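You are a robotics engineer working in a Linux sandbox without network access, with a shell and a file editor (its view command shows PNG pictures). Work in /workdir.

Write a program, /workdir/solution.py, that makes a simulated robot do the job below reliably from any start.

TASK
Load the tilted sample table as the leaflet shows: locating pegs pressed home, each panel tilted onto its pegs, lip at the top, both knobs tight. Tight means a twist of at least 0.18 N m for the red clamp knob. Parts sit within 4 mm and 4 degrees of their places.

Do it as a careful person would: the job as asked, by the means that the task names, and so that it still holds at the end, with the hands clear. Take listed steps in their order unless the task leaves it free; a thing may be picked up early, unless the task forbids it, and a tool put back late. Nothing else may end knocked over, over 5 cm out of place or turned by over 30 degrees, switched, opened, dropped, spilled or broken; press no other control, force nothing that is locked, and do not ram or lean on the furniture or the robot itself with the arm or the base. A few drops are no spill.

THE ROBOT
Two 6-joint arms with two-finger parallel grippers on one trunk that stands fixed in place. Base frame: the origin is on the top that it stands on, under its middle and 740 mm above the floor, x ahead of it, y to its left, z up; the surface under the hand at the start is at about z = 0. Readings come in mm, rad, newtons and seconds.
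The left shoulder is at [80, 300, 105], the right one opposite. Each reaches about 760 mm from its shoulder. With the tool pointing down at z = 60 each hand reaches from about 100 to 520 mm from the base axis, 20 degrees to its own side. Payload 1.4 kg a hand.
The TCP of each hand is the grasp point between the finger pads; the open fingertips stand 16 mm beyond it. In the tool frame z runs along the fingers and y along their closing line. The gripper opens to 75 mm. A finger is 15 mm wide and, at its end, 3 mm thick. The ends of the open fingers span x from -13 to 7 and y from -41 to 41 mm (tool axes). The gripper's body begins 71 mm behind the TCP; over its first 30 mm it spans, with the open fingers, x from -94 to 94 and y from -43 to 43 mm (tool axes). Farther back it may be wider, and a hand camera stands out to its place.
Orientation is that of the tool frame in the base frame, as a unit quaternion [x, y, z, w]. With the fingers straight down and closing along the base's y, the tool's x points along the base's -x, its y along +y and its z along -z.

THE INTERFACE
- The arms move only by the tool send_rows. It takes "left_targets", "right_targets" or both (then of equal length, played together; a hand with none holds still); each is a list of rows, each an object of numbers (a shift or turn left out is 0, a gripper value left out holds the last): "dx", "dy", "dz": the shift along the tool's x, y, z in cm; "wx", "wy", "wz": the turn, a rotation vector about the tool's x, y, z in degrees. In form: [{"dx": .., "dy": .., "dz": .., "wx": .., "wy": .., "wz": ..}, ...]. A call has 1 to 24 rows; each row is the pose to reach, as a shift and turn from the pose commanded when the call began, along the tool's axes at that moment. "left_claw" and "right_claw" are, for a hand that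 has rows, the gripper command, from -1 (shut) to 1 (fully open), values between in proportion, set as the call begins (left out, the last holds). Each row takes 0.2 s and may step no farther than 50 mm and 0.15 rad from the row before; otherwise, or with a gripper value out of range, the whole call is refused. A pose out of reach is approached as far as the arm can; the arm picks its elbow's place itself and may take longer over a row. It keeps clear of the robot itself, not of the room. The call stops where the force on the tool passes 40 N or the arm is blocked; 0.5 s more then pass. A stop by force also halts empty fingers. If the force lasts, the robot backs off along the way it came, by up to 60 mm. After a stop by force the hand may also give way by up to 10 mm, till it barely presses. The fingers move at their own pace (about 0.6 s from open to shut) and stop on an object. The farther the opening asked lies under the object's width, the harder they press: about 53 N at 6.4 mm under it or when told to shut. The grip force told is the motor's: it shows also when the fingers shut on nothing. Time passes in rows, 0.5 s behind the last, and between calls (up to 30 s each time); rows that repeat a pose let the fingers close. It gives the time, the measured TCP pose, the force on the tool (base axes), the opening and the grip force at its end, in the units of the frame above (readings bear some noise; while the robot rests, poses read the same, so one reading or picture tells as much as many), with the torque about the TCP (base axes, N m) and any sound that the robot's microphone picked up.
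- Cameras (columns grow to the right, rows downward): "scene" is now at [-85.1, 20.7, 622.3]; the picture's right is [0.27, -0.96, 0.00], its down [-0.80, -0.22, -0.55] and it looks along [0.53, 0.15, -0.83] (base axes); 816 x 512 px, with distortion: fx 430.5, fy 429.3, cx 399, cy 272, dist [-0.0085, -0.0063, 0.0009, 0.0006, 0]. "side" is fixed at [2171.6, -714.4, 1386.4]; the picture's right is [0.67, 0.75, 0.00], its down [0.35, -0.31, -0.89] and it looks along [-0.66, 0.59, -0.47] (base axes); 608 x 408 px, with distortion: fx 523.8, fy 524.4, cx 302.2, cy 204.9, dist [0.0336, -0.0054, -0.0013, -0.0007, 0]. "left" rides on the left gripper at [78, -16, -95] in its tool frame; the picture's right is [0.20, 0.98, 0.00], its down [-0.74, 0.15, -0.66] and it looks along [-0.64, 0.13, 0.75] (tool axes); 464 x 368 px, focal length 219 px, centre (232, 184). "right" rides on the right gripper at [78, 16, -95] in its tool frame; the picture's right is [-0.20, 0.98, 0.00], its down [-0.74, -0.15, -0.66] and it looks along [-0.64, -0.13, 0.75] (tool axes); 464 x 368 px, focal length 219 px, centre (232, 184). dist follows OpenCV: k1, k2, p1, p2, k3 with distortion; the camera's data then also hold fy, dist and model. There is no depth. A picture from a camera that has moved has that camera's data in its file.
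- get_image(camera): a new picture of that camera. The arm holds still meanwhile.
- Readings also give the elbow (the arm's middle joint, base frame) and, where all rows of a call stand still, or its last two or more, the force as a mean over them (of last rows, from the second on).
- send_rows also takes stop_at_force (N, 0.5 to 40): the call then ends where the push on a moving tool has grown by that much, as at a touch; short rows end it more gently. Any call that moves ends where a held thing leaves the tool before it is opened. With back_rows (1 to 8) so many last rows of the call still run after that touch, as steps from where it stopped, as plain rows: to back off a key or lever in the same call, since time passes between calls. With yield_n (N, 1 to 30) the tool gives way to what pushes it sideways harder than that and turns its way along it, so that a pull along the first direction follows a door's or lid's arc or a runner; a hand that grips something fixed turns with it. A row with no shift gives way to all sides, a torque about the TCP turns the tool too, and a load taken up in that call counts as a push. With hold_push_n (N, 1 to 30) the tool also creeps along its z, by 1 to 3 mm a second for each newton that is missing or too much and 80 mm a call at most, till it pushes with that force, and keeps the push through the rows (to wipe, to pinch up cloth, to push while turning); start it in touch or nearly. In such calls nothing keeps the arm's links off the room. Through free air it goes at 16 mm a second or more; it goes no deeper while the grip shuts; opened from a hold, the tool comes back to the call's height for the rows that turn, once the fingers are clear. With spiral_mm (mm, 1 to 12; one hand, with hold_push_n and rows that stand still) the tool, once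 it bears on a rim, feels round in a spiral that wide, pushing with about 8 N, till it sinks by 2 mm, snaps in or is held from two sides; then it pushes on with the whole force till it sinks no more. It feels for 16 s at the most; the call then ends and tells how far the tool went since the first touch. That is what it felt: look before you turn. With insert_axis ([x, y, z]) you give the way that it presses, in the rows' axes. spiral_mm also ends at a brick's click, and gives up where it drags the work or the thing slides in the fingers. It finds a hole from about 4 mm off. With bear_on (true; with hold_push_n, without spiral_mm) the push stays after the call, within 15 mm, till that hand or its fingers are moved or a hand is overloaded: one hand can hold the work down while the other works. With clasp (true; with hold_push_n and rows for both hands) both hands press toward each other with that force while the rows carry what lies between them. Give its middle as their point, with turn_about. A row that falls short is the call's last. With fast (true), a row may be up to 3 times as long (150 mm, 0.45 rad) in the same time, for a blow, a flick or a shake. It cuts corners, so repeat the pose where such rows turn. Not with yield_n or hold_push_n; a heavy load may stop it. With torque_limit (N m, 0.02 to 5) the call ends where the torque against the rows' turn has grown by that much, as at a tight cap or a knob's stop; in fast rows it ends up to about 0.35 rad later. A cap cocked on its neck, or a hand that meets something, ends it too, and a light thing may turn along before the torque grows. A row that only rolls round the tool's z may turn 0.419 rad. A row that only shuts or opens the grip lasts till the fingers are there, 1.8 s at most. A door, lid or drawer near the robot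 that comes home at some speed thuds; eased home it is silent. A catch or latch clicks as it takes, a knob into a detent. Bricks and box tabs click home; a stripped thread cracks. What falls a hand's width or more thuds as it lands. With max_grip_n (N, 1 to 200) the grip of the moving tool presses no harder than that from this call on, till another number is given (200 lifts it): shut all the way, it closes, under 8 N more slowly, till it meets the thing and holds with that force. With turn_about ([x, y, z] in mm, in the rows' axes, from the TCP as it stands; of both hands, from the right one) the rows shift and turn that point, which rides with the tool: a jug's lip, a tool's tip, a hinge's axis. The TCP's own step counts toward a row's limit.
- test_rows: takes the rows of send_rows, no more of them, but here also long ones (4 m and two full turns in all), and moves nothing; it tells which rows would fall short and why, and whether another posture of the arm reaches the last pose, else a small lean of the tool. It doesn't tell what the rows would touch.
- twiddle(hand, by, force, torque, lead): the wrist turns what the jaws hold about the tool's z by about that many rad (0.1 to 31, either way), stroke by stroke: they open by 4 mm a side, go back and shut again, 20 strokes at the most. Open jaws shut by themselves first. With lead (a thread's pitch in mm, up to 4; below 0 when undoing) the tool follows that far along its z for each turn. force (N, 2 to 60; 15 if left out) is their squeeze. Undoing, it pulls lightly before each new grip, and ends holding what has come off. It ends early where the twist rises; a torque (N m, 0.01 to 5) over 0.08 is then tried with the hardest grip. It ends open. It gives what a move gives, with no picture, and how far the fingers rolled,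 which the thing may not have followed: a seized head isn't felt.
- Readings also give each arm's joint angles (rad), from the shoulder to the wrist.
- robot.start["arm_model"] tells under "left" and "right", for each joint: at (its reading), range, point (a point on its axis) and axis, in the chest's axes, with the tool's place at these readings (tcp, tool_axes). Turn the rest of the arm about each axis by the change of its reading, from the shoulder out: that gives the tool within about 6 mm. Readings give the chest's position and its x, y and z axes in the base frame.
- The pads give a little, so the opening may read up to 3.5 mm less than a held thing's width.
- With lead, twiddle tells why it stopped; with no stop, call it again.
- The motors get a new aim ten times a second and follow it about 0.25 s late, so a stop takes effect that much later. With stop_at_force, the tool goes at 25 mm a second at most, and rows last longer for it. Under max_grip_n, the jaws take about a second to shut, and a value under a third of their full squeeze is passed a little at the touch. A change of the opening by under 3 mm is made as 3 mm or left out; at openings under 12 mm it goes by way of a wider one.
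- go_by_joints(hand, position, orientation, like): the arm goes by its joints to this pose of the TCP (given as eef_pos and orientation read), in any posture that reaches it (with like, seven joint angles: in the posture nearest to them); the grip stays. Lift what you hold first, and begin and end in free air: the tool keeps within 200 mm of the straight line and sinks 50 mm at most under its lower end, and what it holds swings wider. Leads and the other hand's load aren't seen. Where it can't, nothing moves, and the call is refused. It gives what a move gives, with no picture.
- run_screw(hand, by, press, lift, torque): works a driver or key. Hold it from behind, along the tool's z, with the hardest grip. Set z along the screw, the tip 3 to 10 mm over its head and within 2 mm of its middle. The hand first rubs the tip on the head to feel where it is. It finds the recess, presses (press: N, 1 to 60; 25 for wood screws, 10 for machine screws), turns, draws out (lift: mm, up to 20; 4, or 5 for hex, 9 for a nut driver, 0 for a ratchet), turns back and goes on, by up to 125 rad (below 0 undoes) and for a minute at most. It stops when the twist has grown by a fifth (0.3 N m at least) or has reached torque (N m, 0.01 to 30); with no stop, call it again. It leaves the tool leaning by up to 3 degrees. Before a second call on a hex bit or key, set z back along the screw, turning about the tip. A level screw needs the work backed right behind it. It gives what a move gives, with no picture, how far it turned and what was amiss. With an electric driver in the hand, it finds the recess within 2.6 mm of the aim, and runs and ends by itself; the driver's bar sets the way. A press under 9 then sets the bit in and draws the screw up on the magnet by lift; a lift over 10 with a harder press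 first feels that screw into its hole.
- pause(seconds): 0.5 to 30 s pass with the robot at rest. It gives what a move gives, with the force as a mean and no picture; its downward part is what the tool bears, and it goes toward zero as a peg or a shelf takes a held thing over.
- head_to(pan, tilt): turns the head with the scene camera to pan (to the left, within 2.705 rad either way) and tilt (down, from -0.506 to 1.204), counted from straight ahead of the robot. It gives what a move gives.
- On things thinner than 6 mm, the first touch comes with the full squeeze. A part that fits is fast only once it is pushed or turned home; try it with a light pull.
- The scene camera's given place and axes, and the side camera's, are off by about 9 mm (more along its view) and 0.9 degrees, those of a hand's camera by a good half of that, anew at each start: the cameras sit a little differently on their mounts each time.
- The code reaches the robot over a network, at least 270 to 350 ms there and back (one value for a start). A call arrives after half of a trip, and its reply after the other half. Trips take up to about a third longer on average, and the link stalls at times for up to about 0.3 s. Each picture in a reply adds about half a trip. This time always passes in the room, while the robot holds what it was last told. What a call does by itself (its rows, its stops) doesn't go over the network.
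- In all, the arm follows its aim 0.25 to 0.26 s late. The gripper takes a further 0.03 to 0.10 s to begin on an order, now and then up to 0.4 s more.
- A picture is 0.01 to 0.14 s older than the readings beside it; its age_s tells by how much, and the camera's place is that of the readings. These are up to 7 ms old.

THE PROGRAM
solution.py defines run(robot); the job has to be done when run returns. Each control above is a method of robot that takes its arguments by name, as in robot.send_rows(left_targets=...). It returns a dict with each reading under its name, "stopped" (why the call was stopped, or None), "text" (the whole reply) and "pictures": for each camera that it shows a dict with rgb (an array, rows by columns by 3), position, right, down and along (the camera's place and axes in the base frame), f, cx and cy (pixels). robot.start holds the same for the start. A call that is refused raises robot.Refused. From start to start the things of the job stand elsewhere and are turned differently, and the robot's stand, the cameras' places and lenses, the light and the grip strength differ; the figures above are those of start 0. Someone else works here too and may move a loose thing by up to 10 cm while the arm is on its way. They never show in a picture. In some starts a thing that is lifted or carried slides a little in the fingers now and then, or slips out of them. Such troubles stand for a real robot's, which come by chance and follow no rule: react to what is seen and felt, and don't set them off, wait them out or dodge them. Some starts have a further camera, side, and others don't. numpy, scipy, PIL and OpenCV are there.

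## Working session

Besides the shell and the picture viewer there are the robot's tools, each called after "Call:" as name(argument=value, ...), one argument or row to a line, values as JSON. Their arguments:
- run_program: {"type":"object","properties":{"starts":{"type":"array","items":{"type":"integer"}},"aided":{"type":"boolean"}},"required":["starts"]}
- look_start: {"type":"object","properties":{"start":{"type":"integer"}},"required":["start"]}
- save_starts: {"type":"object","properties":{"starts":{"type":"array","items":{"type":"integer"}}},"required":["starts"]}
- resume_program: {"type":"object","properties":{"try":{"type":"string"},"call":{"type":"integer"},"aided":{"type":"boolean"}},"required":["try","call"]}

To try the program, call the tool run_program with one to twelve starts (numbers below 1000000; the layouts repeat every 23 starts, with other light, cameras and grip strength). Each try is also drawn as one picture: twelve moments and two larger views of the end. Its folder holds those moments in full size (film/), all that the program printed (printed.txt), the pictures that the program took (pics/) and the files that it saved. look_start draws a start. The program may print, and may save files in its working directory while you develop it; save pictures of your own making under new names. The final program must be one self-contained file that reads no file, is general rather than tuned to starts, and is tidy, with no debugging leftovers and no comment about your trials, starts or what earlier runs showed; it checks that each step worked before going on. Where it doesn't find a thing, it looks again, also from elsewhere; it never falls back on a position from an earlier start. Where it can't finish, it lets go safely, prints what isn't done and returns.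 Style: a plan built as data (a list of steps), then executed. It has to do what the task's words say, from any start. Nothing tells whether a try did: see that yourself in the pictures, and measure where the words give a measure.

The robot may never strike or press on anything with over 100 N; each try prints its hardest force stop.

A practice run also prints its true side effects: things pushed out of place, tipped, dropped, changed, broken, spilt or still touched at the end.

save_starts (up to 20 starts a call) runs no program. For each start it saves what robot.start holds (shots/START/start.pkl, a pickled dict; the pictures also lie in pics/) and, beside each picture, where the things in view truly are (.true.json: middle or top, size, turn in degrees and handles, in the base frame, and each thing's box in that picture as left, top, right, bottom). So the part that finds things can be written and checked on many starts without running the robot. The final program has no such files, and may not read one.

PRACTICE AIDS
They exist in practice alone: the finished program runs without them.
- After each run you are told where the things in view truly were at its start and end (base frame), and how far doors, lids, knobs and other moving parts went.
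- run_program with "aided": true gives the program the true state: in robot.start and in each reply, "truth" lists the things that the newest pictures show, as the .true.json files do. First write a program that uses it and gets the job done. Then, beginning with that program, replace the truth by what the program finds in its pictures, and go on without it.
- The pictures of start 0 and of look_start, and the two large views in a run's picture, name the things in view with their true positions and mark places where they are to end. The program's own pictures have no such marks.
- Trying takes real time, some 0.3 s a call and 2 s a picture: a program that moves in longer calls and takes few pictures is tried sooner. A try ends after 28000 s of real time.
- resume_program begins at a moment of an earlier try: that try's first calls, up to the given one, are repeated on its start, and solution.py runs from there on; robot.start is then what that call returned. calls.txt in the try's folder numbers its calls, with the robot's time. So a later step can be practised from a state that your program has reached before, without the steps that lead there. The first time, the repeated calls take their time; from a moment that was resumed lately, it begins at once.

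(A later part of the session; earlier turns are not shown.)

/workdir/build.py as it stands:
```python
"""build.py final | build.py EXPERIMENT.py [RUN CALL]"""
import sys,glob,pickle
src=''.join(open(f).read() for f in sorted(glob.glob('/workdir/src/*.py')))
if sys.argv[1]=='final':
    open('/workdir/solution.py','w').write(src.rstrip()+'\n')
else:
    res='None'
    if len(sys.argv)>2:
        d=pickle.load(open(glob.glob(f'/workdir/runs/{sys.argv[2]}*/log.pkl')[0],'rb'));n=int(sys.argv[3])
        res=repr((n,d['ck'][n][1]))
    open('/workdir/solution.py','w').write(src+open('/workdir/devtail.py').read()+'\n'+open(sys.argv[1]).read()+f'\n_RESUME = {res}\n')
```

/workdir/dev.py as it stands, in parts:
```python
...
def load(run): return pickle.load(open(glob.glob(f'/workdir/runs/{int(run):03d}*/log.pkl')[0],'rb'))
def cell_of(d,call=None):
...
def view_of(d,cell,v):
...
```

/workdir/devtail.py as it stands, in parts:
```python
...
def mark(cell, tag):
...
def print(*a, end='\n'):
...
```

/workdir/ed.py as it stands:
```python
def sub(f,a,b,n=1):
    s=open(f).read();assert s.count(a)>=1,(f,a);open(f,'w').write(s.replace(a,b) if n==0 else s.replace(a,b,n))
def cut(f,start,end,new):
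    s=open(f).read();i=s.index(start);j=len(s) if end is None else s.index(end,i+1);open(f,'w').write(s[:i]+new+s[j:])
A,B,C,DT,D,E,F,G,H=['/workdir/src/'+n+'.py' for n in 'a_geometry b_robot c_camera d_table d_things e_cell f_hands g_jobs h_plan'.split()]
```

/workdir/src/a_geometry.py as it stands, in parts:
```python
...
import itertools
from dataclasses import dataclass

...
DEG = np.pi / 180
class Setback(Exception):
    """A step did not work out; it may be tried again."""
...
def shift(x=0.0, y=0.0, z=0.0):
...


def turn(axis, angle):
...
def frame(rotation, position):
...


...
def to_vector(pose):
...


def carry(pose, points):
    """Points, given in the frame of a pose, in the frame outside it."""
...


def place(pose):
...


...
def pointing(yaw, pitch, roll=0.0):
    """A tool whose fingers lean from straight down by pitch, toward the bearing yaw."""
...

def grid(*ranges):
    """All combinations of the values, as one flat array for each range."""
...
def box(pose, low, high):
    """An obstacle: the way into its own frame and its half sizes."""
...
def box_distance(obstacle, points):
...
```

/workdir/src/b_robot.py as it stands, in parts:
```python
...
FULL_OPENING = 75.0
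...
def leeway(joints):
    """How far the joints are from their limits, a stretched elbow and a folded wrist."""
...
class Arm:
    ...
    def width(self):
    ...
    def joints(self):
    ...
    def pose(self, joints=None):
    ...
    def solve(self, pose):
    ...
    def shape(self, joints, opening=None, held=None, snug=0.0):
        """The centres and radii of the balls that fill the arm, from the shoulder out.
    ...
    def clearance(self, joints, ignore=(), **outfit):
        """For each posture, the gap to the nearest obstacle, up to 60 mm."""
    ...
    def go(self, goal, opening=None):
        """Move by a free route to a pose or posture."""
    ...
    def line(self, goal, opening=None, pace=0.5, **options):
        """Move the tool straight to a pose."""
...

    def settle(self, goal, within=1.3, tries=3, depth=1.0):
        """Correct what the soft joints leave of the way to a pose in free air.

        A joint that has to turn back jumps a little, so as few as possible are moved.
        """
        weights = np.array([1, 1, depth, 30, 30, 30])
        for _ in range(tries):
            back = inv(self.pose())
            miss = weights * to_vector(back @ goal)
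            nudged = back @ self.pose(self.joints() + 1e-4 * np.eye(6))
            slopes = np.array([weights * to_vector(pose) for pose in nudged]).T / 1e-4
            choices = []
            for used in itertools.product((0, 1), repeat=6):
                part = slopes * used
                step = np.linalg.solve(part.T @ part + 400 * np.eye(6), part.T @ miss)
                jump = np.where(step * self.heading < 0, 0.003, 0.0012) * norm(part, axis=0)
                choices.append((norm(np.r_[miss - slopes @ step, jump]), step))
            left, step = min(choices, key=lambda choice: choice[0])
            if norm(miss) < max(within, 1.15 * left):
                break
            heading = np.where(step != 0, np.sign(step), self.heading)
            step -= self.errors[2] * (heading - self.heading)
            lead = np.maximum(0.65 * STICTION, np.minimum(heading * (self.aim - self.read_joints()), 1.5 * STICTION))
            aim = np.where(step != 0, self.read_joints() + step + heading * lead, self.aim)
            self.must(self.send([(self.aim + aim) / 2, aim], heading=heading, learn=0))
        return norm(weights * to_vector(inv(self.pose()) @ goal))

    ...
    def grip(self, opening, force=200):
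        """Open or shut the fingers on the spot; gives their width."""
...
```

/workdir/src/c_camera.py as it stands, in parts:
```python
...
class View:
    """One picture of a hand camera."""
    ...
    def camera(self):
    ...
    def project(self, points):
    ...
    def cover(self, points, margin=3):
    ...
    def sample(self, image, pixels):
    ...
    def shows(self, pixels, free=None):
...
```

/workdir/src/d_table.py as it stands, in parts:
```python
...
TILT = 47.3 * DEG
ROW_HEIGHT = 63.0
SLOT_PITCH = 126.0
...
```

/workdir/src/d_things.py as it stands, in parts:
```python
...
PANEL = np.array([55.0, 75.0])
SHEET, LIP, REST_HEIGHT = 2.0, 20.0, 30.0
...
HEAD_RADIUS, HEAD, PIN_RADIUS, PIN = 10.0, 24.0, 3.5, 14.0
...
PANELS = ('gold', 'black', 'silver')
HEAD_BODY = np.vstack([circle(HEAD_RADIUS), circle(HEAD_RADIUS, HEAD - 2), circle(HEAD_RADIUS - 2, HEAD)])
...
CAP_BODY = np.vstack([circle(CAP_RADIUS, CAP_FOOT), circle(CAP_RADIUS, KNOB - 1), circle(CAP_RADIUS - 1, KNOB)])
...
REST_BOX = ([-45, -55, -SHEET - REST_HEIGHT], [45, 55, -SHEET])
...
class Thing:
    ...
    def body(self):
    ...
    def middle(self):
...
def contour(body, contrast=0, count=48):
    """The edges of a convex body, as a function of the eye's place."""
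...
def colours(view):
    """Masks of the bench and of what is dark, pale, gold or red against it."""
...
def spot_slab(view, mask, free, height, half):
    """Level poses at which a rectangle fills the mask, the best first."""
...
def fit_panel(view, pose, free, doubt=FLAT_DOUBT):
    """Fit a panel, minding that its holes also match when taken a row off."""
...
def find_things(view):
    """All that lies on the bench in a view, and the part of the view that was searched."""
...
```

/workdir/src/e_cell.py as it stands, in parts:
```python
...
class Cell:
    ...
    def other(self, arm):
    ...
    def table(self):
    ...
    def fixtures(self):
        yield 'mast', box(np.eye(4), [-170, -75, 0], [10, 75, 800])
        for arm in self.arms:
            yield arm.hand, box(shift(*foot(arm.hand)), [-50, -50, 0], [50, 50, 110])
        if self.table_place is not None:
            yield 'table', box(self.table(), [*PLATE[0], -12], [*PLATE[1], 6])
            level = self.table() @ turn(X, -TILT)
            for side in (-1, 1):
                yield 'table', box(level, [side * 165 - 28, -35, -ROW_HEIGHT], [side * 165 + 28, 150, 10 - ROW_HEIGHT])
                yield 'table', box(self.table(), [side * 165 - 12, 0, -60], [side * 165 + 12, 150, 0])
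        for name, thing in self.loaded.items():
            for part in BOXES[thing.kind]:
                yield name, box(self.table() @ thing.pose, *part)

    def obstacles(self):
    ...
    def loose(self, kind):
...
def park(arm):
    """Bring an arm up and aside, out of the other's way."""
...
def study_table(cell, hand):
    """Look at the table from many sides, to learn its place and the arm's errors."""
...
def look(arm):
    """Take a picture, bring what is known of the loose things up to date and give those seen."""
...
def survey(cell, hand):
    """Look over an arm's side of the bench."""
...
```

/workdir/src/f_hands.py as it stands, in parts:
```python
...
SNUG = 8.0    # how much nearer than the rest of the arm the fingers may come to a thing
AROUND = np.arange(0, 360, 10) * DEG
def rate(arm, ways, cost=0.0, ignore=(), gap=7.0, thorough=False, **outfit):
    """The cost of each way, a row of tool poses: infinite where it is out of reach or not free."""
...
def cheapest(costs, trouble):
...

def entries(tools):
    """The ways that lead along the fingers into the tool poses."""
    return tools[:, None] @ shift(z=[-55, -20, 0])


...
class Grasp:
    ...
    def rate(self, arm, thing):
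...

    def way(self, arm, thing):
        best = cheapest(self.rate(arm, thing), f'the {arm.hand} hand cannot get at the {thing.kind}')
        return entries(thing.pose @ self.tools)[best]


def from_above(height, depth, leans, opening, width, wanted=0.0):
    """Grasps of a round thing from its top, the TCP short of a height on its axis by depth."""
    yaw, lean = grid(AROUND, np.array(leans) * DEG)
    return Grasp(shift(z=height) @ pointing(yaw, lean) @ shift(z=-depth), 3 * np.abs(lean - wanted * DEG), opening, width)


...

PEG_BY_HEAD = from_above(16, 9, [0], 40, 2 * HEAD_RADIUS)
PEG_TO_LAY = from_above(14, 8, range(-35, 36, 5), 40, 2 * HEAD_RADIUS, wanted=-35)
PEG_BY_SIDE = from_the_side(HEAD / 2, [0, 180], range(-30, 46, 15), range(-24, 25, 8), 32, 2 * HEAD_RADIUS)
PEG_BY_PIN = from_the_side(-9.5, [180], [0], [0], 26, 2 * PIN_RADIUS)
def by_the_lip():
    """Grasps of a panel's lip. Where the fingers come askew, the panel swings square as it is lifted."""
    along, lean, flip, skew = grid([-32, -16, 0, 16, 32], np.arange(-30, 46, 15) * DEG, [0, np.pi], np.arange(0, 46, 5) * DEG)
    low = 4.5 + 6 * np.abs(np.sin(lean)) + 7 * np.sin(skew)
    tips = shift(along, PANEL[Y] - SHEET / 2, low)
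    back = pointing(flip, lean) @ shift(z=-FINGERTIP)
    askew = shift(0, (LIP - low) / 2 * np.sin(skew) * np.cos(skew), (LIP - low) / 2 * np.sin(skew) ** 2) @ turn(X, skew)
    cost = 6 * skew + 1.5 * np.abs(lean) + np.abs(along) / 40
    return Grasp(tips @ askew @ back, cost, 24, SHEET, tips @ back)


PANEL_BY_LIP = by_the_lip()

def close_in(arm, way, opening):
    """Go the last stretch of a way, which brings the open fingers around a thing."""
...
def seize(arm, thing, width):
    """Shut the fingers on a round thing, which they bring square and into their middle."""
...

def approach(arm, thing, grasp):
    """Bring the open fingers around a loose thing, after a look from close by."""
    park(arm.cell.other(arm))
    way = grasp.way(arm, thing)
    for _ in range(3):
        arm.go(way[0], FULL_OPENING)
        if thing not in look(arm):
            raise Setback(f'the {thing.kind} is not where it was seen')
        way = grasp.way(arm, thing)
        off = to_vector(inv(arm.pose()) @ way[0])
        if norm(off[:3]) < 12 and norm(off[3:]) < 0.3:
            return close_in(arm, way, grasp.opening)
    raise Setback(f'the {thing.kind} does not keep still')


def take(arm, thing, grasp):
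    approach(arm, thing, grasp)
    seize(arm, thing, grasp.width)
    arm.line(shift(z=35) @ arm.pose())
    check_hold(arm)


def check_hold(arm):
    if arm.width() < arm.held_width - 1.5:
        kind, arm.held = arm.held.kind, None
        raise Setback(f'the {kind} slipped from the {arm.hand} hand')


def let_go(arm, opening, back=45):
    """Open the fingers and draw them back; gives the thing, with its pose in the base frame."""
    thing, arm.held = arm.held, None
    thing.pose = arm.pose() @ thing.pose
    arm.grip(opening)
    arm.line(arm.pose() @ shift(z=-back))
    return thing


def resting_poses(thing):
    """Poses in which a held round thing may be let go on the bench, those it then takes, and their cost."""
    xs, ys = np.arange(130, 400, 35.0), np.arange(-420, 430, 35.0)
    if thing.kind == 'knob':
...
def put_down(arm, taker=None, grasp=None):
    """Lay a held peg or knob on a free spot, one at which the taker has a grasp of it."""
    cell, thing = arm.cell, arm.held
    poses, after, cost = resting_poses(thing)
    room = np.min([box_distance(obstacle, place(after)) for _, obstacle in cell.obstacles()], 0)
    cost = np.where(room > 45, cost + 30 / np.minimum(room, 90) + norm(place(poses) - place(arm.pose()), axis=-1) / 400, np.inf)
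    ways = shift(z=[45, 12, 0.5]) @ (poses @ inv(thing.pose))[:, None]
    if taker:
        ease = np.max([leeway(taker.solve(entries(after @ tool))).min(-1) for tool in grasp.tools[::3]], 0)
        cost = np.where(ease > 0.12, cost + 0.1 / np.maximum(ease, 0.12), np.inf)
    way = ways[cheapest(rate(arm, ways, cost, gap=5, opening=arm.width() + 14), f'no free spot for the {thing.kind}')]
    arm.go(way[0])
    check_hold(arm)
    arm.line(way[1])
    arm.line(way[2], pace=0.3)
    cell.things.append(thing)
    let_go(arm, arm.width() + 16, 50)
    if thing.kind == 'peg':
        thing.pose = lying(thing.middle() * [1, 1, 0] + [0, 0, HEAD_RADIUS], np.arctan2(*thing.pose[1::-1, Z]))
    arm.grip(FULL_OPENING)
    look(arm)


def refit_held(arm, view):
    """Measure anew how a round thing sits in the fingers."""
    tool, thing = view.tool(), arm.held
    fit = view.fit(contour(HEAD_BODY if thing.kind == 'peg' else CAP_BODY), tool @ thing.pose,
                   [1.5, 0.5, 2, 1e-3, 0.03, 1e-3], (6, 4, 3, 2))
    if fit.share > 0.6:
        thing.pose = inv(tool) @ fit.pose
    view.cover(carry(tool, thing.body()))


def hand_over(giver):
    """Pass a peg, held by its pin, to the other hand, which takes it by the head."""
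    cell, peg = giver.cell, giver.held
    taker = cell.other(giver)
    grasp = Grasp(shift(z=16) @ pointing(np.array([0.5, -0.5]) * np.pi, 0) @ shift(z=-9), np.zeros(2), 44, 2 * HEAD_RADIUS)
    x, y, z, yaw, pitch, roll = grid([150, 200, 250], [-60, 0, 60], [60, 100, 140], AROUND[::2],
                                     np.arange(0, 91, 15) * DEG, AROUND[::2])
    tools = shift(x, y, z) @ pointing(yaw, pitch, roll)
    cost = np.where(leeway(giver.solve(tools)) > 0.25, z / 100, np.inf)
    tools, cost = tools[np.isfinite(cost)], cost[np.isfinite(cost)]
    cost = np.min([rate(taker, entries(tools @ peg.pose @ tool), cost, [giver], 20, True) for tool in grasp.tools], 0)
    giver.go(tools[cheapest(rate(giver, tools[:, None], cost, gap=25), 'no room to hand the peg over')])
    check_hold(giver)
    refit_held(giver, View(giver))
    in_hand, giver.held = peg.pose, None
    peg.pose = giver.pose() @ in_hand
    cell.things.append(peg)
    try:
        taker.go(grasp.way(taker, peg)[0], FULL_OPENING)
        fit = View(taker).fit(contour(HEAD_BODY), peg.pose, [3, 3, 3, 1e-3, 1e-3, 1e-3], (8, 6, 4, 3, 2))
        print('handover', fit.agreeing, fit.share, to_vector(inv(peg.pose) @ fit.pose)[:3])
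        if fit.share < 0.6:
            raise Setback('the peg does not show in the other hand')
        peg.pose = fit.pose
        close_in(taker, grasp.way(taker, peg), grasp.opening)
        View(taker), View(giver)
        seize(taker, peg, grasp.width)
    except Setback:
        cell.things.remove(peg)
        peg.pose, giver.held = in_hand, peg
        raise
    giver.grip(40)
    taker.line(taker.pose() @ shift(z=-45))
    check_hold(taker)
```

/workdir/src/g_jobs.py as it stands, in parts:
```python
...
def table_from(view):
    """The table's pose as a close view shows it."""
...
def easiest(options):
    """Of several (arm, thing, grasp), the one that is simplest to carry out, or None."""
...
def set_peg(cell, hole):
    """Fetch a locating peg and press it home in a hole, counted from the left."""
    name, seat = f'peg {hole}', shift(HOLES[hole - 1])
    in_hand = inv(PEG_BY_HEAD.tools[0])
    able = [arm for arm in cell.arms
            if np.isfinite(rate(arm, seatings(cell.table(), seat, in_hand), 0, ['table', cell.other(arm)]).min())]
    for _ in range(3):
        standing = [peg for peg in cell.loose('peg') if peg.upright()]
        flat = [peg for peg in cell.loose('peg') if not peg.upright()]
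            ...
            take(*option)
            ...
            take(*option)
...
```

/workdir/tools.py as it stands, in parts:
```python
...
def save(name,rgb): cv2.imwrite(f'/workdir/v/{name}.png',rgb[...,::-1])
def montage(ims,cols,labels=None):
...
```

```bash
cd /workdir && export OMP_NUM_THREADS=1 && cat > t1.py <<'E'
from ed import *
sub(A,'from dataclasses import dataclass','from dataclasses import dataclass, replace')
sub(B,'''    def settle(self, goal, within=1.3, tries=3, depth=1.0):''','''    def settle(self, goal, within=1.3, tries=3, depth=1.0, about=np.eye(4), lever=30):''')
sub(B,'''        weights = np.array([1, 1, depth, 30, 30, 30])
        for _ in range(tries):
            back = inv(self.pose())
            miss = weights * to_vector(back @ goal)
            nudged = back @ self.pose(self.joints() + 1e-4 * np.eye(6))
''','''        weights, goal = np.array([1, 1, depth, lever, lever, lever]), goal @ about
        for _ in range(tries):
            back = inv(self.pose() @ about)
            miss = weights * to_vector(back @ goal)
            nudged = back @ self.pose(self.joints() + 1e-4 * np.eye(6)) @ about
''')
sub(B,'return norm(weights * to_vector(inv(self.pose()) @ goal))','return norm(weights * to_vector(inv(self.pose() @ about) @ goal))')
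cut(F,'    def way(self','def from_above','''    def best(self, arm, thing):
        return cheapest(self.rate(arm, thing), f'the {arm.hand} hand cannot get at the {thing.kind}')

    def way(self, arm, thing):
        return entries(thing.pose @ self.tools)[self.best(arm, thing)]


''')
cut(F,'def approach(','def check_hold','''def approach(arm, thing, grasp):
    """Bring the open fingers around a loose thing, after a look from close by; gives the grasp's number."""
    park(arm.cell.other(arm))
    way = grasp.way(arm, thing)
    for _ in range(3):
        arm.go(way[0], FULL_OPENING)
        if thing not in look(arm):
            raise Setback(f'the {thing.kind} is not where it was seen')
        best = grasp.best(arm, thing)
        way = entries(thing.pose @ grasp.tools)[best]
        off = to_vector(inv(arm.pose()) @ way[0])
        if norm(off[:3]) < 12 and norm(off[3:]) < 0.3:
            close_in(arm, way, grasp.opening)
            return best
    raise Setback(f'the {thing.kind} does not keep still')


def take(arm, thing, grasp):
    approach(arm, thing, grasp)
    seize(arm, thing, grasp.width)
    arm.line(shift(z=35) @ arm.pose())
    check_hold(arm)


def take_panel(arm, panel, grasp):
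    """Pinch a panel's lip and lift that end till the panel hangs square in the fingers."""
    best = approach(arm, panel, grasp)
    print('lip', best, np.unravel_index(best, (5, 6, 2, 10)), to_vector(inv(panel.pose @ grasp.tools[best]) @ arm.pose()))
    View(arm)
    tool = panel.pose @ grasp.tools[best]
    skew = norm(to_vector(inv(grasp.square[best]) @ grasp.tools[best])[3:])
    pivot = shift(0, REST_BOX[0][Y] if panel.pose[Z, 3] > REST_HEIGHT / 2 else -PANEL[Y], -SHEET)
    print('w', arm.grip(0, 15), end=' ')
    arm.cell.things.remove(panel)
    for share in np.linspace(0, 1, 2 + int(skew / 0.3))[1:]:
        swung = panel.pose @ pivot @ turn(X, share * skew) @ inv(pivot) @ grasp.square[best]
        arm.line(frame(tool[:3, :3], place(swung)), pace=0.3)
        print(arm.width(), end=' ')
    panel.pose = inv(grasp.square[best])
    arm.held, arm.held_width = panel, arm.grip(0)
    arm.line(shift(z=50) @ arm.pose())
    print(arm.held_width, arm.width())
    refit_held(arm, View(arm))


''')
cut(F,'def refit_held(','def hand_over','''def refit_held(arm, view):
    """Measure anew how a thing sits in the fingers."""
    tool, thing = view.tool(), arm.held
    if thing.kind in PANELS:
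        fit = fit_panel(view, tool @ thing.pose, view.free, [8, 4, 4, 0.03, 0.08, 0.02])
        print('held', fit.agreeing, round(fit.share, 2), to_vector(inv(tool @ thing.pose) @ fit.pose) * [1, 1, 1, 57, 57, 57])
    else:
        fit = view.fit(contour(HEAD_BODY if thing.kind == 'peg' else CAP_BODY), tool @ thing.pose,
                       [1.5, 0.5, 2, 1e-3, 0.03, 1e-3], (6, 4, 3, 2))
    if fit.share > 0.6:
        thing.pose = inv(tool) @ fit.pose
    view.cover(carry(tool, thing.body()))


''')
open(G,'a').write('''
LOWER_EDGE = shift(0, -PANEL[Y], -SHEET)


def raised(up, out, tilt):
    """A panel's pose, seen from its home, with the lower edge up the slope and out from the plate."""
    return LOWER_EDGE @ shift(0, up, out) @ turn(X, np.asarray(tilt) * DEG) @ inv(LOWER_EDGE)


LAYING = raised([15, 4, 0], [35, 0, 0], [12, 12, 0])


def panel_seat(kind):
    return shift(SLOT_PITCH * (PANELS.index(kind) - 1), HEAD_RADIUS + PANEL[Y], SHEET)


def lay_panel(arm):
    """Stand a held panel on its pegs and tilt it onto the plate."""
    cell, panel = arm.cell, arm.held
    seat = panel_seat(panel.kind)
    park(cell.other(arm))
    arm.go(cell.table() @ seat @ LAYING[0] @ inv(panel.pose))
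    view = View(arm)
    refit_held(arm, view)
    home = table_from(view) @ seat
    for up, out, tilt in ((7, 12, 12), (7, -3, 12), (-4, -3, 12), (-4, -2, -2)):
        goal = home @ raised(up, out, tilt) @ inv(panel.pose)
        arm.line(goal, pace=0.2, learn=0.25 * (out > 0))
        if out > 0:
            arm.settle(goal, 1.5, depth=0.3, about=panel.pose @ LOWER_EDGE, lever=60)
        view = View(arm)
        print((up, out, tilt), to_vector(inv(home @ LOWER_EDGE) @ arm.pose() @ panel.pose @ LOWER_EDGE) * [1, 1, 1, 57, 57, 57])
        refit_held(arm, view)
        table_from(view)
    let_go(arm, 18, 50)
    cell.loaded[panel.kind] = Thing(panel.kind, seat)
    arm.grip(75)
    View(arm)


def load_panel(cell, kind):
    panel, = cell.loose(kind)
    ways = (cell.table() @ panel_seat(kind) @ LAYING)[None] @ PANEL_BY_LIP.square[:, None]
    options = [(arm, panel, replace(PANEL_BY_LIP, cost=rate(arm, ways, PANEL_BY_LIP.cost, [cell.other(arm)], 5, True, opening=24)))
               for arm in cell.arms]
    option = easiest(options)
    take_panel(*option)
    lay_panel(option[0])
''')
E
python3 t1.py; cat > exp/e2.py <<'E'
def experiment(cell):
    if not _RESUME:
        for hand in ('left', 'right'):
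            study_table(cell, hand); survey(cell, hand)
        print(cell.table_place, cell.leaflet_front, [(t.kind[:3], t.middle().round().tolist()) for t in cell.things])
    for hole in range(6, 0, -1):
        if f'peg {hole}' not in cell.loaded:
            mark(cell, f'peg {hole}')
            set_peg(cell, hole)
    for kind in PANELS:
        if kind not in cell.loaded:
            mark(cell, kind)
            load_panel(cell, kind)
    mark(cell, 'knobs')
E
python3 build.py exp/e2.py 024 217
```

```text
(no output)
```

Call:
resume_program(
  try="024_start0",
  call=217,
)

```text
start 0: the program ran to its end; ended at 590 s after 77 calls; force stops 0; side effects: tt gold is still touched; picture: runs/025_start0/film.png
truly, at the start (base frame, mm): silver sample panel middle [152.0, 460.0, 41.0], turned -122.0 degrees; gold sample panel middle [440.0, 510.0, 41.0], turned -112.0 degrees; black sample panel middle [523.0, -87.0, 41.0], turned -61.0 degrees; white locating peg middle [220.0, 33.0, 10.0], turned -3.0 degrees; white locating peg middle [277.0, 3.0, 10.0], turned -16.0 degrees; white locating peg middle [238.0, -120.0, 25.0], turned -90.0 degrees; white locating peg middle [292.0, -120.0, 25.0], turned -90.0 degrees; white locating peg middle [277.0, -253.0, 10.0], turned 42.0 degrees; white locating peg middle [292.0, -172.0, 25.0], turned -90.0 degrees; red clamp knob middle [417.0, -219.0, 13.0], turned -47.0 degrees; red clamp knob middle [435.0, -332.0, 13.0], turned -76.0 degrees; peg block middle [265.0, -120.0, 10.0], turned -90.0 degrees; panel rest middle [152.0, 460.0, 15.0], turned -122.0 degrees; panel rest middle [523.0, -87.0, 15.0], turned -61.0 degrees; panel rest middle [440.0, 510.0, 15.0], turned -112.0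 degrees; batch tag carton middle [700.0, -435.0, 45.0], turned -101.0 degrees
truly, at the end (base frame, mm): silver sample panel middle [152.0, 460.0, 41.0], turned -122.0 degrees; gold sample panel middle [431.0, 513.0, 62.0], turned -111.0 degrees; black sample panel middle [523.0, -87.0, 41.0], turned -61.0 degrees; white locating peg middle [329.0, 231.0, 67.0], turned -90.0 degrees; white locating peg middle [311.0, 293.0, 10.0], turned -91.0 degrees; white locating peg middle [329.0, 105.0, 67.0], turned -97.0 degrees; white locating peg middle [329.0, 169.0, 67.0], turned -69.0 degrees; white locating peg middle [328.0, 357.0, 67.0], turned -42.0 degrees; white locating peg middle [329.0, 43.0, 67.0], turned -57.0 degrees; red clamp knob middle [417.0, -219.0, 13.0], turned -47.0 degrees; red clamp knob middle [435.0, -332.0, 13.0], turned -76.0 degrees; panel rest middle [441.0, 509.0, 15.0], turned -112.0 degrees; leaflet middle [674.0, 615.0, 133.0], turned -88.0 degrees; panel rest middle [152.0, 460.0, 15.0], turned -122.0 degrees; peg block middle [265.0, -120.0, 10.0], turned -90.0 degrees

    ~~~~~~~~~~^^^^^^^^^
  File "solution.py", line 1331, in take_panel
    arm.line(shift(z=50) @ arm.pose())
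    ~~~~~~~~^^^^^^^^^^^^^^^^^^^^^^^^^^
  File "solution.py", line 407, in line
    raise Setback(f'out of reach for the {self.hand} arm')
<run_path>.Setback: out of reach for the left arm


calls 294 pictures 10 cpu 8.2
```

```bash
cd /workdir && cat runs/025*/out.txt | cut -c1-600
```

```text
--- peg 1 call 217 t 446.9
handover 46 0.9583333333333334 [ 5.74  0.37 -1.75]
in hand [ 1.57 -0.29  0.9   0.  ] table 57 0.8 [-0.12  0.12 -0.39]
tap0 [-4.9  1.1 10.7] 12.0 tap1 [-2.3  1.1 11.1] 12.0 tap2 [-1.2  0.5 11.3] 11.6 tap3 [-1.8 -0.4 10.9] 12.0 tap4 [-1.9  0.7 10.6] 11.9 tap5 [-1.1  0.6 10.7] 11.8 tap6 [1.  1.3 7.1] 4.6 18 [1.3 1.7 1.8]  25 [ 0.7  2.1 -3. ] snap left [ 1.2  0.5 -2.1]
--- gold call 279 t 565.1
lip 175 (np.int64(1), np.int64(2), np.int64(1), np.int64(5)) [ 0.19  0.89  2.66 -0.   -0.   -0.  ]
w 7.2 4.1 1.7 Traceback (most recent call last):
  File "solution.py", line 1667, in run
    experiment(cell)
    ~~~~~~~~~~^^^^^^
  File "solution.py", line 1688, in experiment
    load_panel(cell, kind)
    ~~~~~~~~~~^^^^^^^^^^^^
  File "solution.py", line 1601, in load_panel
    take_panel(*option)
    ~~~~~~~~~~^^^^^^^^^
  File "solution.py", line 1331, in take_panel
    arm.line(shift(z=50) @ arm.pose())
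    ~~~~~~~~^^^^^^^^^^^^^^^^^^^^^^^^^^
  File "solution.py", line 407, in line
    raise Setback(f'out of reach for the {self.hand} arm')
<run_path>.Setback: out of reach for the left arm
```

View /workdir/runs/025_start0/film.png

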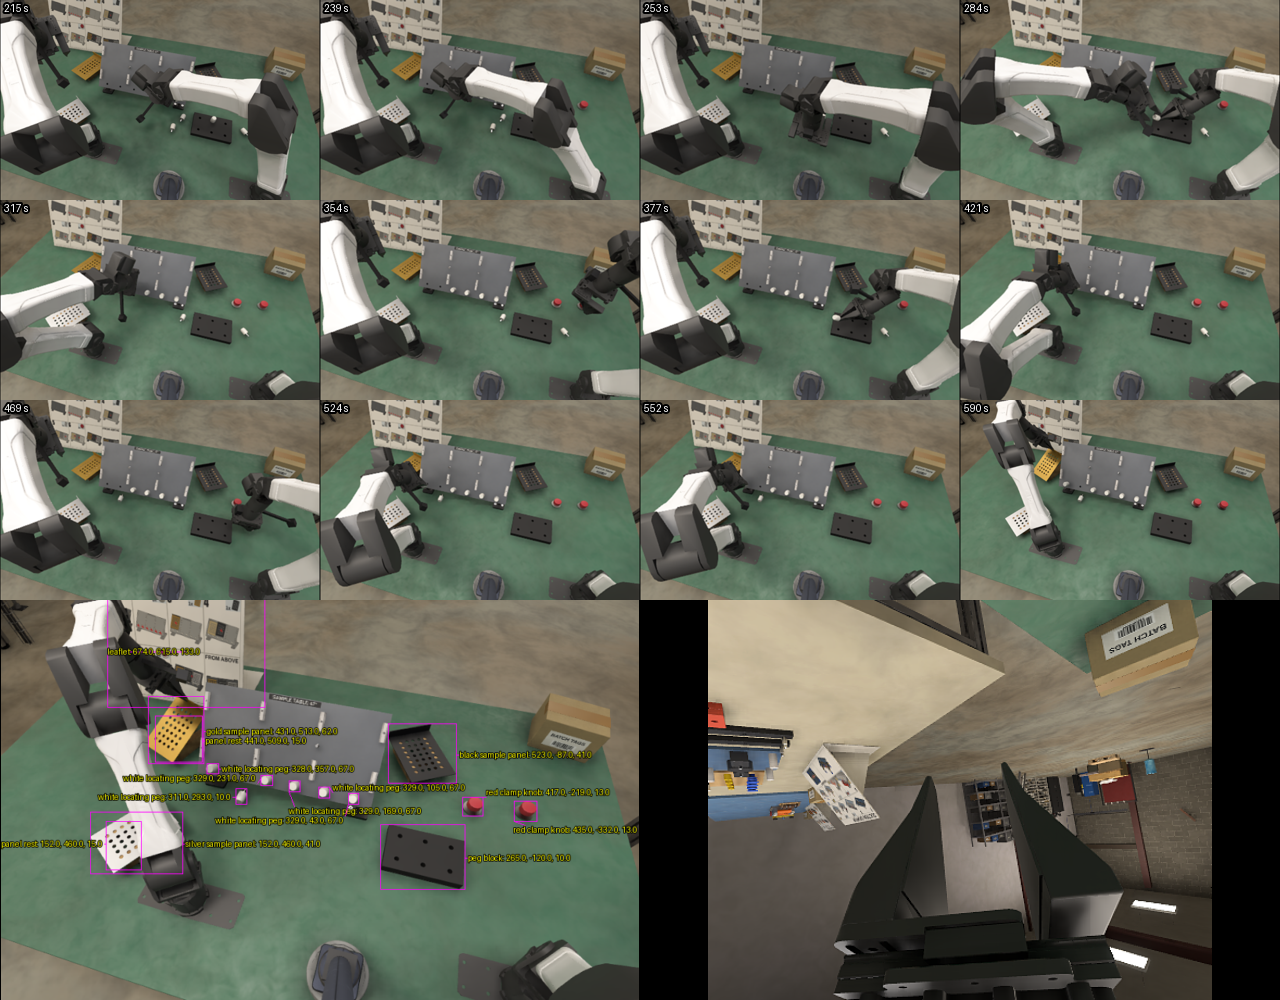

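```bash
cd /workdir && export OMP_NUM_THREADS=1 && cat > t1.py <<'E'
from ed import *
cut(F,'def entries(','PEG_BY_HEAD =','''def through(tools, *exits):
    """The ways that lead along the fingers into the tool poses, and out by the exits."""
    return np.stack([tools @ shift(z=-55), tools @ shift(z=-20), tools, *exits], 1)


@dataclass
class Grasp:
    """Ways to take a thing, as tool poses in the thing's frame, and what each costs."""
    ways: np.ndarray
    cost: np.ndarray
    opening: float
    width: float
    square: np.ndarray = None    # the tool poses once the thing hangs in the fingers

    def rate(self, arm, thing):
        return rate(arm, thing.pose @ self.ways, self.cost, [thing], opening=self.opening)

    def best(self, arm, thing):
        return cheapest(self.rate(arm, thing), f'the {arm.hand} hand cannot get at the {thing.kind}')

    def way(self, arm, thing):
        return thing.pose @ self.ways[self.best(arm, thing)]


def from_above(height, depth, leans, opening, width, wanted=0.0):
    """Grasps of a round thing from its top, the TCP short of a height on its axis by depth."""
    yaw, lean = grid(AROUND, np.array(leans) * DEG)
    tools = shift(z=height) @ pointing(yaw, lean) @ shift(z=-depth)
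    return Grasp(through(tools, shift(z=35) @ tools), 3 * np.abs(lean - wanted * DEG), opening, width)


def from_the_side(height, yaws, leans, slants, opening, width):
    """Grasps of a lying peg across its axis, at a height along that."""
    yaw, lean, slant = grid(*(np.array(angles) * DEG for angles in (yaws, leans, slants)))
    tools = turn(X, slant) @ pointing(yaw, lean) @ shift(z=-9)
    ways = shift(z=height) @ turn(Y, -np.pi / 2) @ through(tools, shift(z=35) @ tools)
    return Grasp(ways, 2 * np.abs(lean) + 3 * np.abs(slant), opening, width)


''')
cut(F,"    cost = 6 * skew","PANEL_BY_LIP =",'''    tools, square, pivot = tips @ askew @ back, tips @ back, shift(0, REST_BOX[0][Y], -SHEET)
    swung = [shift(*(place(pivot @ turn(X, share * skew) @ inv(pivot) @ square) - place(tools)).T) @ tools for share in (0.5, 1)]
    cost = 6 * skew + 1.5 * np.abs(lean) + np.abs(along) / 40
    return Grasp(through(tools, *swung, shift(z=20) @ swung[1] @ shift(z=-25)), cost, 24, SHEET, square)


''')
sub(F,"way = entries(thing.pose @ grasp.tools)[best]","way = thing.pose @ grasp.ways[best]")
sub(F,"""            return best
""","""            return best, way
""")
sub(F,"gives the grasp's number","gives the chosen way and its number")
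sub(F,"""    approach(arm, thing, grasp)
    seize(arm, thing, grasp.width)
    arm.line(shift(z=35) @ arm.pose())
""","""    _, way = approach(arm, thing, grasp)
    seize(arm, thing, grasp.width)
    arm.line(way[3])
""")
cut(F,"    best = approach(arm, panel, grasp)","def check_hold",'''    best, way = approach(arm, panel, grasp)
    print('lip', list(map(int, np.unravel_index(best, (5, 6, 2, 10)))), to_vector(inv(way[2]) @ arm.pose())[:3], end=' ')
    print('w', arm.grip(0, 15), end=' ')
    arm.cell.things.remove(panel)
    for pose in way[3:5]:
        arm.line(pose, pace=0.3)
        print(arm.width(), end=' ')
    panel.pose = inv(grasp.square[best])
    arm.held, arm.held_width = panel, arm.grip(0)
    arm.line(way[5])
    print(arm.held_width, arm.width())
    refit_held(arm, View(arm))


''')
sub(F,"leeway(taker.solve(entries(after @ tool))).min(-1) for tool in grasp.tools[::3]]","leeway(taker.solve(after[:, None] @ way)).min(-1) for way in grasp.ways[::3]]")
sub(F,"Grasp(shift(z=16) @ pointing(np.array([0.5, -0.5]) * np.pi, 0) @ shift(z=-9), np.zeros(2)","Grasp(through(shift(z=16) @ pointing(np.array([0.5, -0.5]) * np.pi, 0) @ shift(z=-9)), np.zeros(2)")
sub(F,"entries(tools @ peg.pose @ tool), cost, [giver], 20, True) for tool in grasp.tools]","tools[:, None] @ peg.pose @ way, cost, [giver], 20, True) for way in grasp.ways]")
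sub(G,"inv(PEG_BY_HEAD.tools[0])","inv(PEG_BY_HEAD.ways[0, 2])")
sub(F,"        View(taker), View(giver)\n","")
E
python3 t1.py; grep -n "entries\|\.tools" src/*.py; python3 build.py exp/e2.py
```

```text
(no output)
```

Call:
run_program(
  starts=[0],
)

```text
start 0: the program ran to its end; ended at 423 s after 209 calls; force stops 0; side effects: none; picture: runs/026_start0/film.png
truly, at the start (base frame, mm): silver sample panel middle [152.0, 460.0, 41.0], turned -122.0 degrees; gold sample panel middle [440.0, 510.0, 41.0], turned -112.0 degrees; black sample panel middle [523.0, -87.0, 41.0], turned -61.0 degrees; white locating peg middle [220.0, 33.0, 10.0], turned -3.0 degrees; white locating peg middle [277.0, 3.0, 10.0], turned -16.0 degrees; white locating peg middle [238.0, -120.0, 25.0], turned -90.0 degrees; white locating peg middle [292.0, -120.0, 25.0], turned -90.0 degrees; white locating peg middle [277.0, -253.0, 10.0], turned 42.0 degrees; white locating peg middle [292.0, -172.0, 25.0], turned -90.0 degrees; red clamp knob middle [417.0, -219.0, 13.0], turned -47.0 degrees; red clamp knob middle [435.0, -332.0, 13.0], turned -76.0 degrees; peg block middle [265.0, -120.0, 10.0], turned -90.0 degrees; panel rest middle [152.0, 460.0, 15.0], turned -122.0 degrees; panel rest middle [523.0, -87.0, 15.0], turned -61.0 degrees; panel rest middle [440.0, 510.0, 15.0], turned -112.0 degrees; batch tag carton middle [700.0, -435.0, 45.0], turned -101.0 degrees
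truly, at the end (base frame, mm): silver sample panel middle [152.0, 460.0, 41.0], turned -122.0 degrees; gold sample panel middle [440.0, 510.0, 41.0], turned -112.0 degrees; black sample panel middle [523.0, -87.0, 41.0], turned -61.0 degrees; white locating peg middle [329.0, 231.0, 67.0], turned -90.0 degrees; white locating peg middle [277.0, 3.0, 10.0], turned -16.0 degrees; white locating peg middle [329.0, 105.0, 67.0], turned -97.0 degrees; white locating peg middle [329.0, 169.0, 67.0], turned -68.0 degrees; white locating peg middle [328.0, 295.0, 67.0], turned -57.0 degrees; white locating peg middle [329.0, 43.0, 67.0], turned -61.0 degrees; red clamp knob middle [417.0, -219.0, 13.0], turned -47.0 degrees; red clamp knob middle [435.0, -332.0, 13.0], turned -76.0 degrees; panel rest middle [152.0, 460.0, 15.0], turned -122.0 degrees; panel rest middle [440.0, 510.0, 15.0], turned -112.0 degrees; peg block middle [265.0, -120.0, 10.0], turned -90.0 degrees
ile "solution.py", line 1665, in run
    experiment(cell)
    ~~~~~~~~~~^^^^^^
  File "solution.py", line 1682, in experiment
    set_peg(cell, hole)
    ~~~~~~~^^^^^^^^^^^^
  File "solution.py", line 1550, in set_peg
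    raise Setback('no peg can be taken')
<run_path>.Setback: no peg can be taken


calls 209 pictures 45 cpu 38.6
```

```bash
cd /workdir; cat runs/026*/out.txt | cut -c1-400
```

```text
[334.8 201.4   0. ] 580.0 [('blo', [267.0, -118.0, 19.0]), ('peg', [230.0, 36.0, 9.0]), ('gol', [443.0, 513.0, 30.0]), ('kno', [419.0, -217.0, 17.0]), ('peg', [294.0, -169.0, 31.0]), ('peg', [285.0, -245.0, 9.0]), ('peg', [239.0, -117.0, 31.0]), ('peg', [294.0, -117.0, 31.0]), ('kno', [437.0, -329.0, 17.0]), ('bla', [526.0, -84.0, 30.0])]
--- peg 6 call 63 t 142.0
in hand [1.17 0.36 0.52 0.  ] table 87 0.87 [-0.43  0.07  0.02]
tap0 [ 0.5 -0.5  9.1] 6.9 18 [ 0.1 -1.5  0.7]  25 [ 0.4 -2.4 -4.7] snap right [ 1.  -1.3 -2.9]
--- peg 5 call 82 t 177.0
in hand [0.86 0.35 0.31 0.  ] table 106 0.82 [-0.57 -0.28  1.07]
tap0 [ 0.3 -1.3  8.4] 5.9 18 [ 0.7 -2.6 -1. ]  25 [ 1.1 -2.4 -5.8] snap right [ 2.  -1.  -3.8]
--- peg 4 call 98 t 204.8
in hand [0.87 0.34 0.38 0.  ] table 115 0.89 [-0.15  0.07  0.49]
tap0 [ 0.3 -0.9  8.6] 3.5 18 [ 1.2 -2.4 -5.2] snap right [ 2.7 -1.2 -3.8]
--- peg 3 call 113 t 232.6
handover 47 0.9791666666666666 [ 5.86  0.2  -1.64]
in hand [ 0.11 -0.38 -0.36  0.  ] table 134 0.82 [1.17 1.4  0.83]
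tap0 [-5.4 -0.4  9.8] 10.4 tap1 [-2.5 -0.8  9.6] 10.6 tap2 [1.8 0.6 6.9] 5.8 18 [1.7 1.6 1.4]  25 [ 1.8  1.5 -4. ] snap left [ 1.8  0.7 -3.2]
--- peg 2 call 149 t 309.4
handover 46 0.9583333333333334 [ 5.45  0.46 -1.84]
in hand [ 1.86 -0.32  1.43  0.  ] table 67 0.74 [1.57 0.12 1.38]
tap0 [-3.5  2.6 10.5] 11.2 tap1 [-3.5  1.4  9.8] 10.7 tap2 [-3.5  0.3  9.5] 10.9 tap3 [-0.8  0.   9.7] 10.9 tap4 [1.7 1.6 7.1] 5.7 18 [2.3 2.3 1.8]  25 [ 0.6  3.8 -4.4] snap left [ 2.3  2.1 -2.7]
--- peg 1 call 209 t 422.6
Traceback (most recent call last):
  File "solution.py", line 1665, in run
    experiment(cell)
    ~~~~~~~~~~^^^^^^
  File "solution.py", line 1682, in experiment
    set_peg(cell, hole)
    ~~~~~~~^^^^^^^^^^^^
  File "solution.py", line 1550, in set_peg
    raise Setback('no peg can be taken')
<run_path>.Setback: no peg can be taken
```

```bash
cd /workdir && export OMP_NUM_THREADS=1 && cat > t2.py <<'E'
from dev import *
d=load(26);c=cell_of(d,63);ims=[];lab=[]
for v in d['views']:
    w=view_of(d,c,v)
    p=np.array([280,6,10.]);px=w.project(p)
    if carry(inv(w.camera()),p)[2]>30 and w.shows(px) and norm(place(w.camera())-p)<450:
        c.loaded={}
        found,free=find_things(w)
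        got=[t for t in found if norm(t.middle()-p)<20]
        im=w.raw.copy();im[free==0]=im[free==0]*0.6
        x,y=px.astype(int);im=np.pad(im,((60,60),(60,60),(0,0)))[y:y+120,x:x+120]
        ims.append(up(im,2));lab.append(f"{v['call']} {len(got)} {norm(place(w.camera())-p):.0f}")
save('a',montage(ims,7,lab))
E
python3 t2.py
```

```text
(no output)
```

View /workdir/v/a.png

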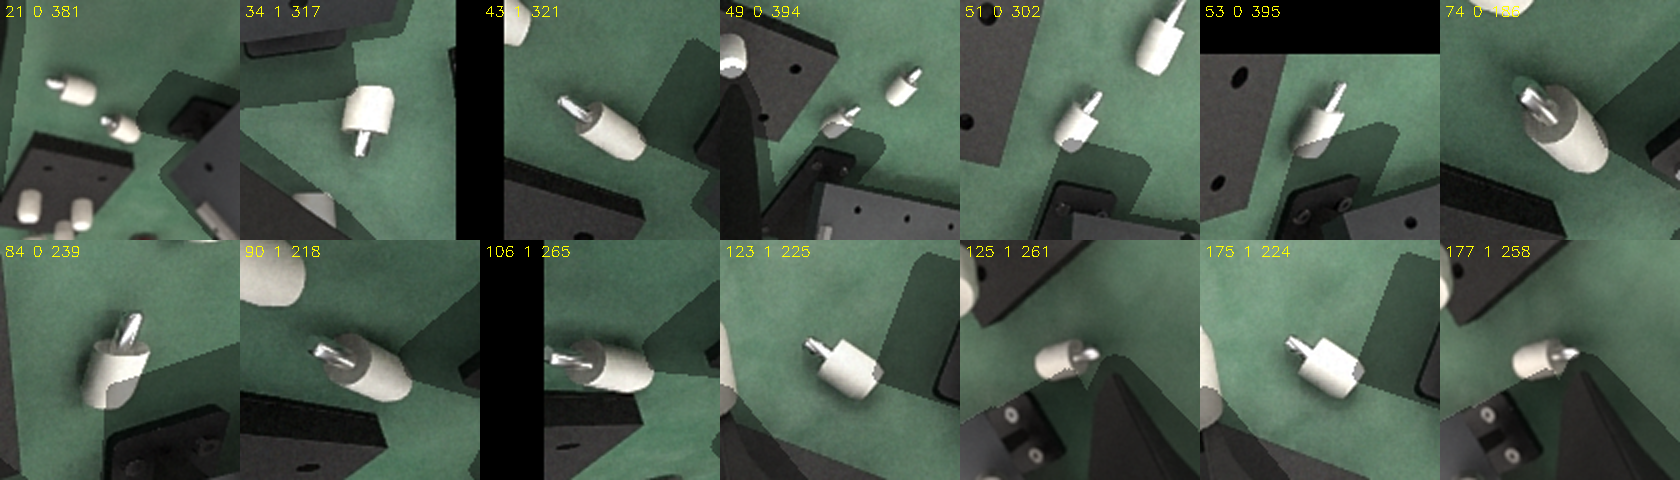

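```bash
cd /workdir && export OMP_NUM_THREADS=1 && cat > t2.py <<'E'
from dev import *
d=load(26);c=cell_of(d,209)
print([(t.kind,t.middle().round(),round(t.seen_from)) for t in c.things])
for t in c.loose('peg'):
    for g in (PEG_BY_PIN,PEG_BY_SIDE):
        print([g.rate(a,t).min() for a in c.arms])
    a=c.right;q=a.solve(t.pose@PEG_BY_PIN.ways[0]);print(q,leeway(q),a.clearance(q,[t],snug=SNUG,opening=26))
    ce,ra=a.shape(q,26,snug=SNUG)
    for n,o in c.obstacles(): print(getattr(n,'kind',n),(box_distance(o,ce)-ra).min().round(1),end='; ')
c=cell_of(d,63)
# rectified views of the bench around the feet, and of the plate around the studs
ims=[];lab=[]
lv=c.table()@turn(X,-TILT)
def rect(w,P,xs,ys):
    px=w.project(carry(P,np.dstack([*np.meshgrid(xs,ys),np.zeros((len(ys),len(xs)))])))
    return w.sample(w.raw,px),w.shows(px).mean()
for v in d['views'][:30]:
    w=view_of(d,c,v)
    for s in (-1,1):
        P=lv@shift(s*165,0,-ROW_HEIGHT+5)
        im,sh=rect(w,P,np.arange(-60,60,.5),np.arange(90,-50,-.5))
        if sh>.95 and norm(place(w.camera())-place(P))<330:
            im=im.copy();im[::20,::20]=(255,0,0);im[180,:]=(255,255,0);im[:,120]=(255,255,0)
            ims.append(im);lab.append(f"{v['call']} {s}")
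save('a',montage(ims[:14],7,lab))
E
python3 t2.py
```

```text
[('block', array([ 267., -117.,   19.]), 238), ('gold', array([443., 513.,  30.]), 275), ('knob', array([ 419., -217.,   17.]), 271), ('knob', array([ 438., -329.,   18.]), 226), ('black', array([526., -84.,  30.]), 276)]
```

View /workdir/v/a.png

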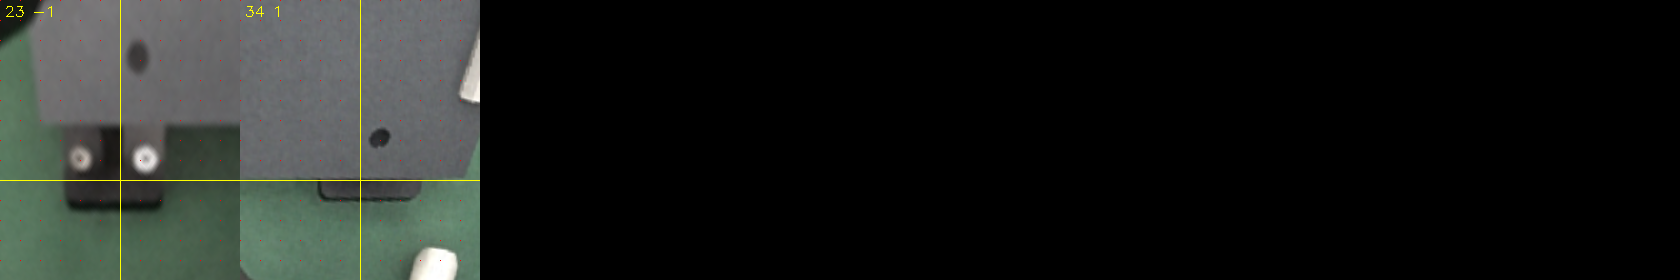

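```bash
cd /workdir && export OMP_NUM_THREADS=1 && cat > t2.py <<'E'
from dev import *
from ed import sub,E as EE
sub(EE,"box(level, [side * 165 - 28, -35, -ROW_HEIGHT], [side * 165 + 28, 150, 10 - ROW_HEIGHT])","box(level, [side * 169 - 26, -12, -ROW_HEIGHT], [side * 169 + 26, 150, 8 - ROW_HEIGHT])")
sub(EE,"box(self.table(), [side * 165 - 12, 0, -60], [side * 165 + 12, 150, 0])","box(self.table(), [side * 169 - 10, 0, -60], [side * 169 + 10, 150, 0])")
d=load(26);c=cell_of(d,63);ims=[];lab=[]
for v in d['views'][9:13]:
    w=view_of(d,c,v);found,free=find_things(w)
    im=w.raw.copy();im[free==0]=im[free==0]*0.6
    ims.append(im);lab.append(f"{v['call']} {[t.kind for t in found]}")
    m=colours(w)
    for h in (32,):
      for pose in spot_slab(w, m['silver'], free, h, PANEL):
        rough = w.fit(panel_outline, pose @ turn(Z, np.pi * (pose[X, Y] < 0)), [20, 20, 1, 0.005, 0.005, 0.1], (8, 5), free=free)
        fit = fit_panel(w, rough.pose, free);print(v['call'],place(pose),to_vector(fit.pose),fit.agreeing,fit.share)
save('a',montage(ims,4,lab))
E
python3 t2.py
```

```text
23 [569.77 621.49  32.  ] [602.   608.36  29.84  -0.01  -0.01   0.01] 98 0.2572178477690289
23 [572.77 546.49  32.  ] [586.96 553.6   27.53  -0.01  -0.01  -0.05] 78 0.21081081081081082
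26 [739.1  501.31  32.  ] [745.43 493.44  29.12  -0.02  -0.01  -0.04] 54 0.1447721179624665
26 [757.1  576.31  32.  ] [757.71 587.65  39.08  -0.02  -0.04  -0.29] 70 0.1794871794871795
26 [745.1  678.31  32.  ] [787.49 711.79  34.41   0.02   0.02  -2.07] 88 0.22739018087855298
28 [720.19 482.73  32.  ] [775.83 501.06  26.84   0.02  -0.05   0.06] 151 0.3871794871794872
28 [810.19 431.73  32.  ] [808.22 462.79  26.92  -0.01   0.01  -0.21] 105 0.2692307692307692
28 [819.19 605.73  32.  ] [809.21 575.43  27.12   0.03   0.02   0.09] 89 0.23056994818652848
```

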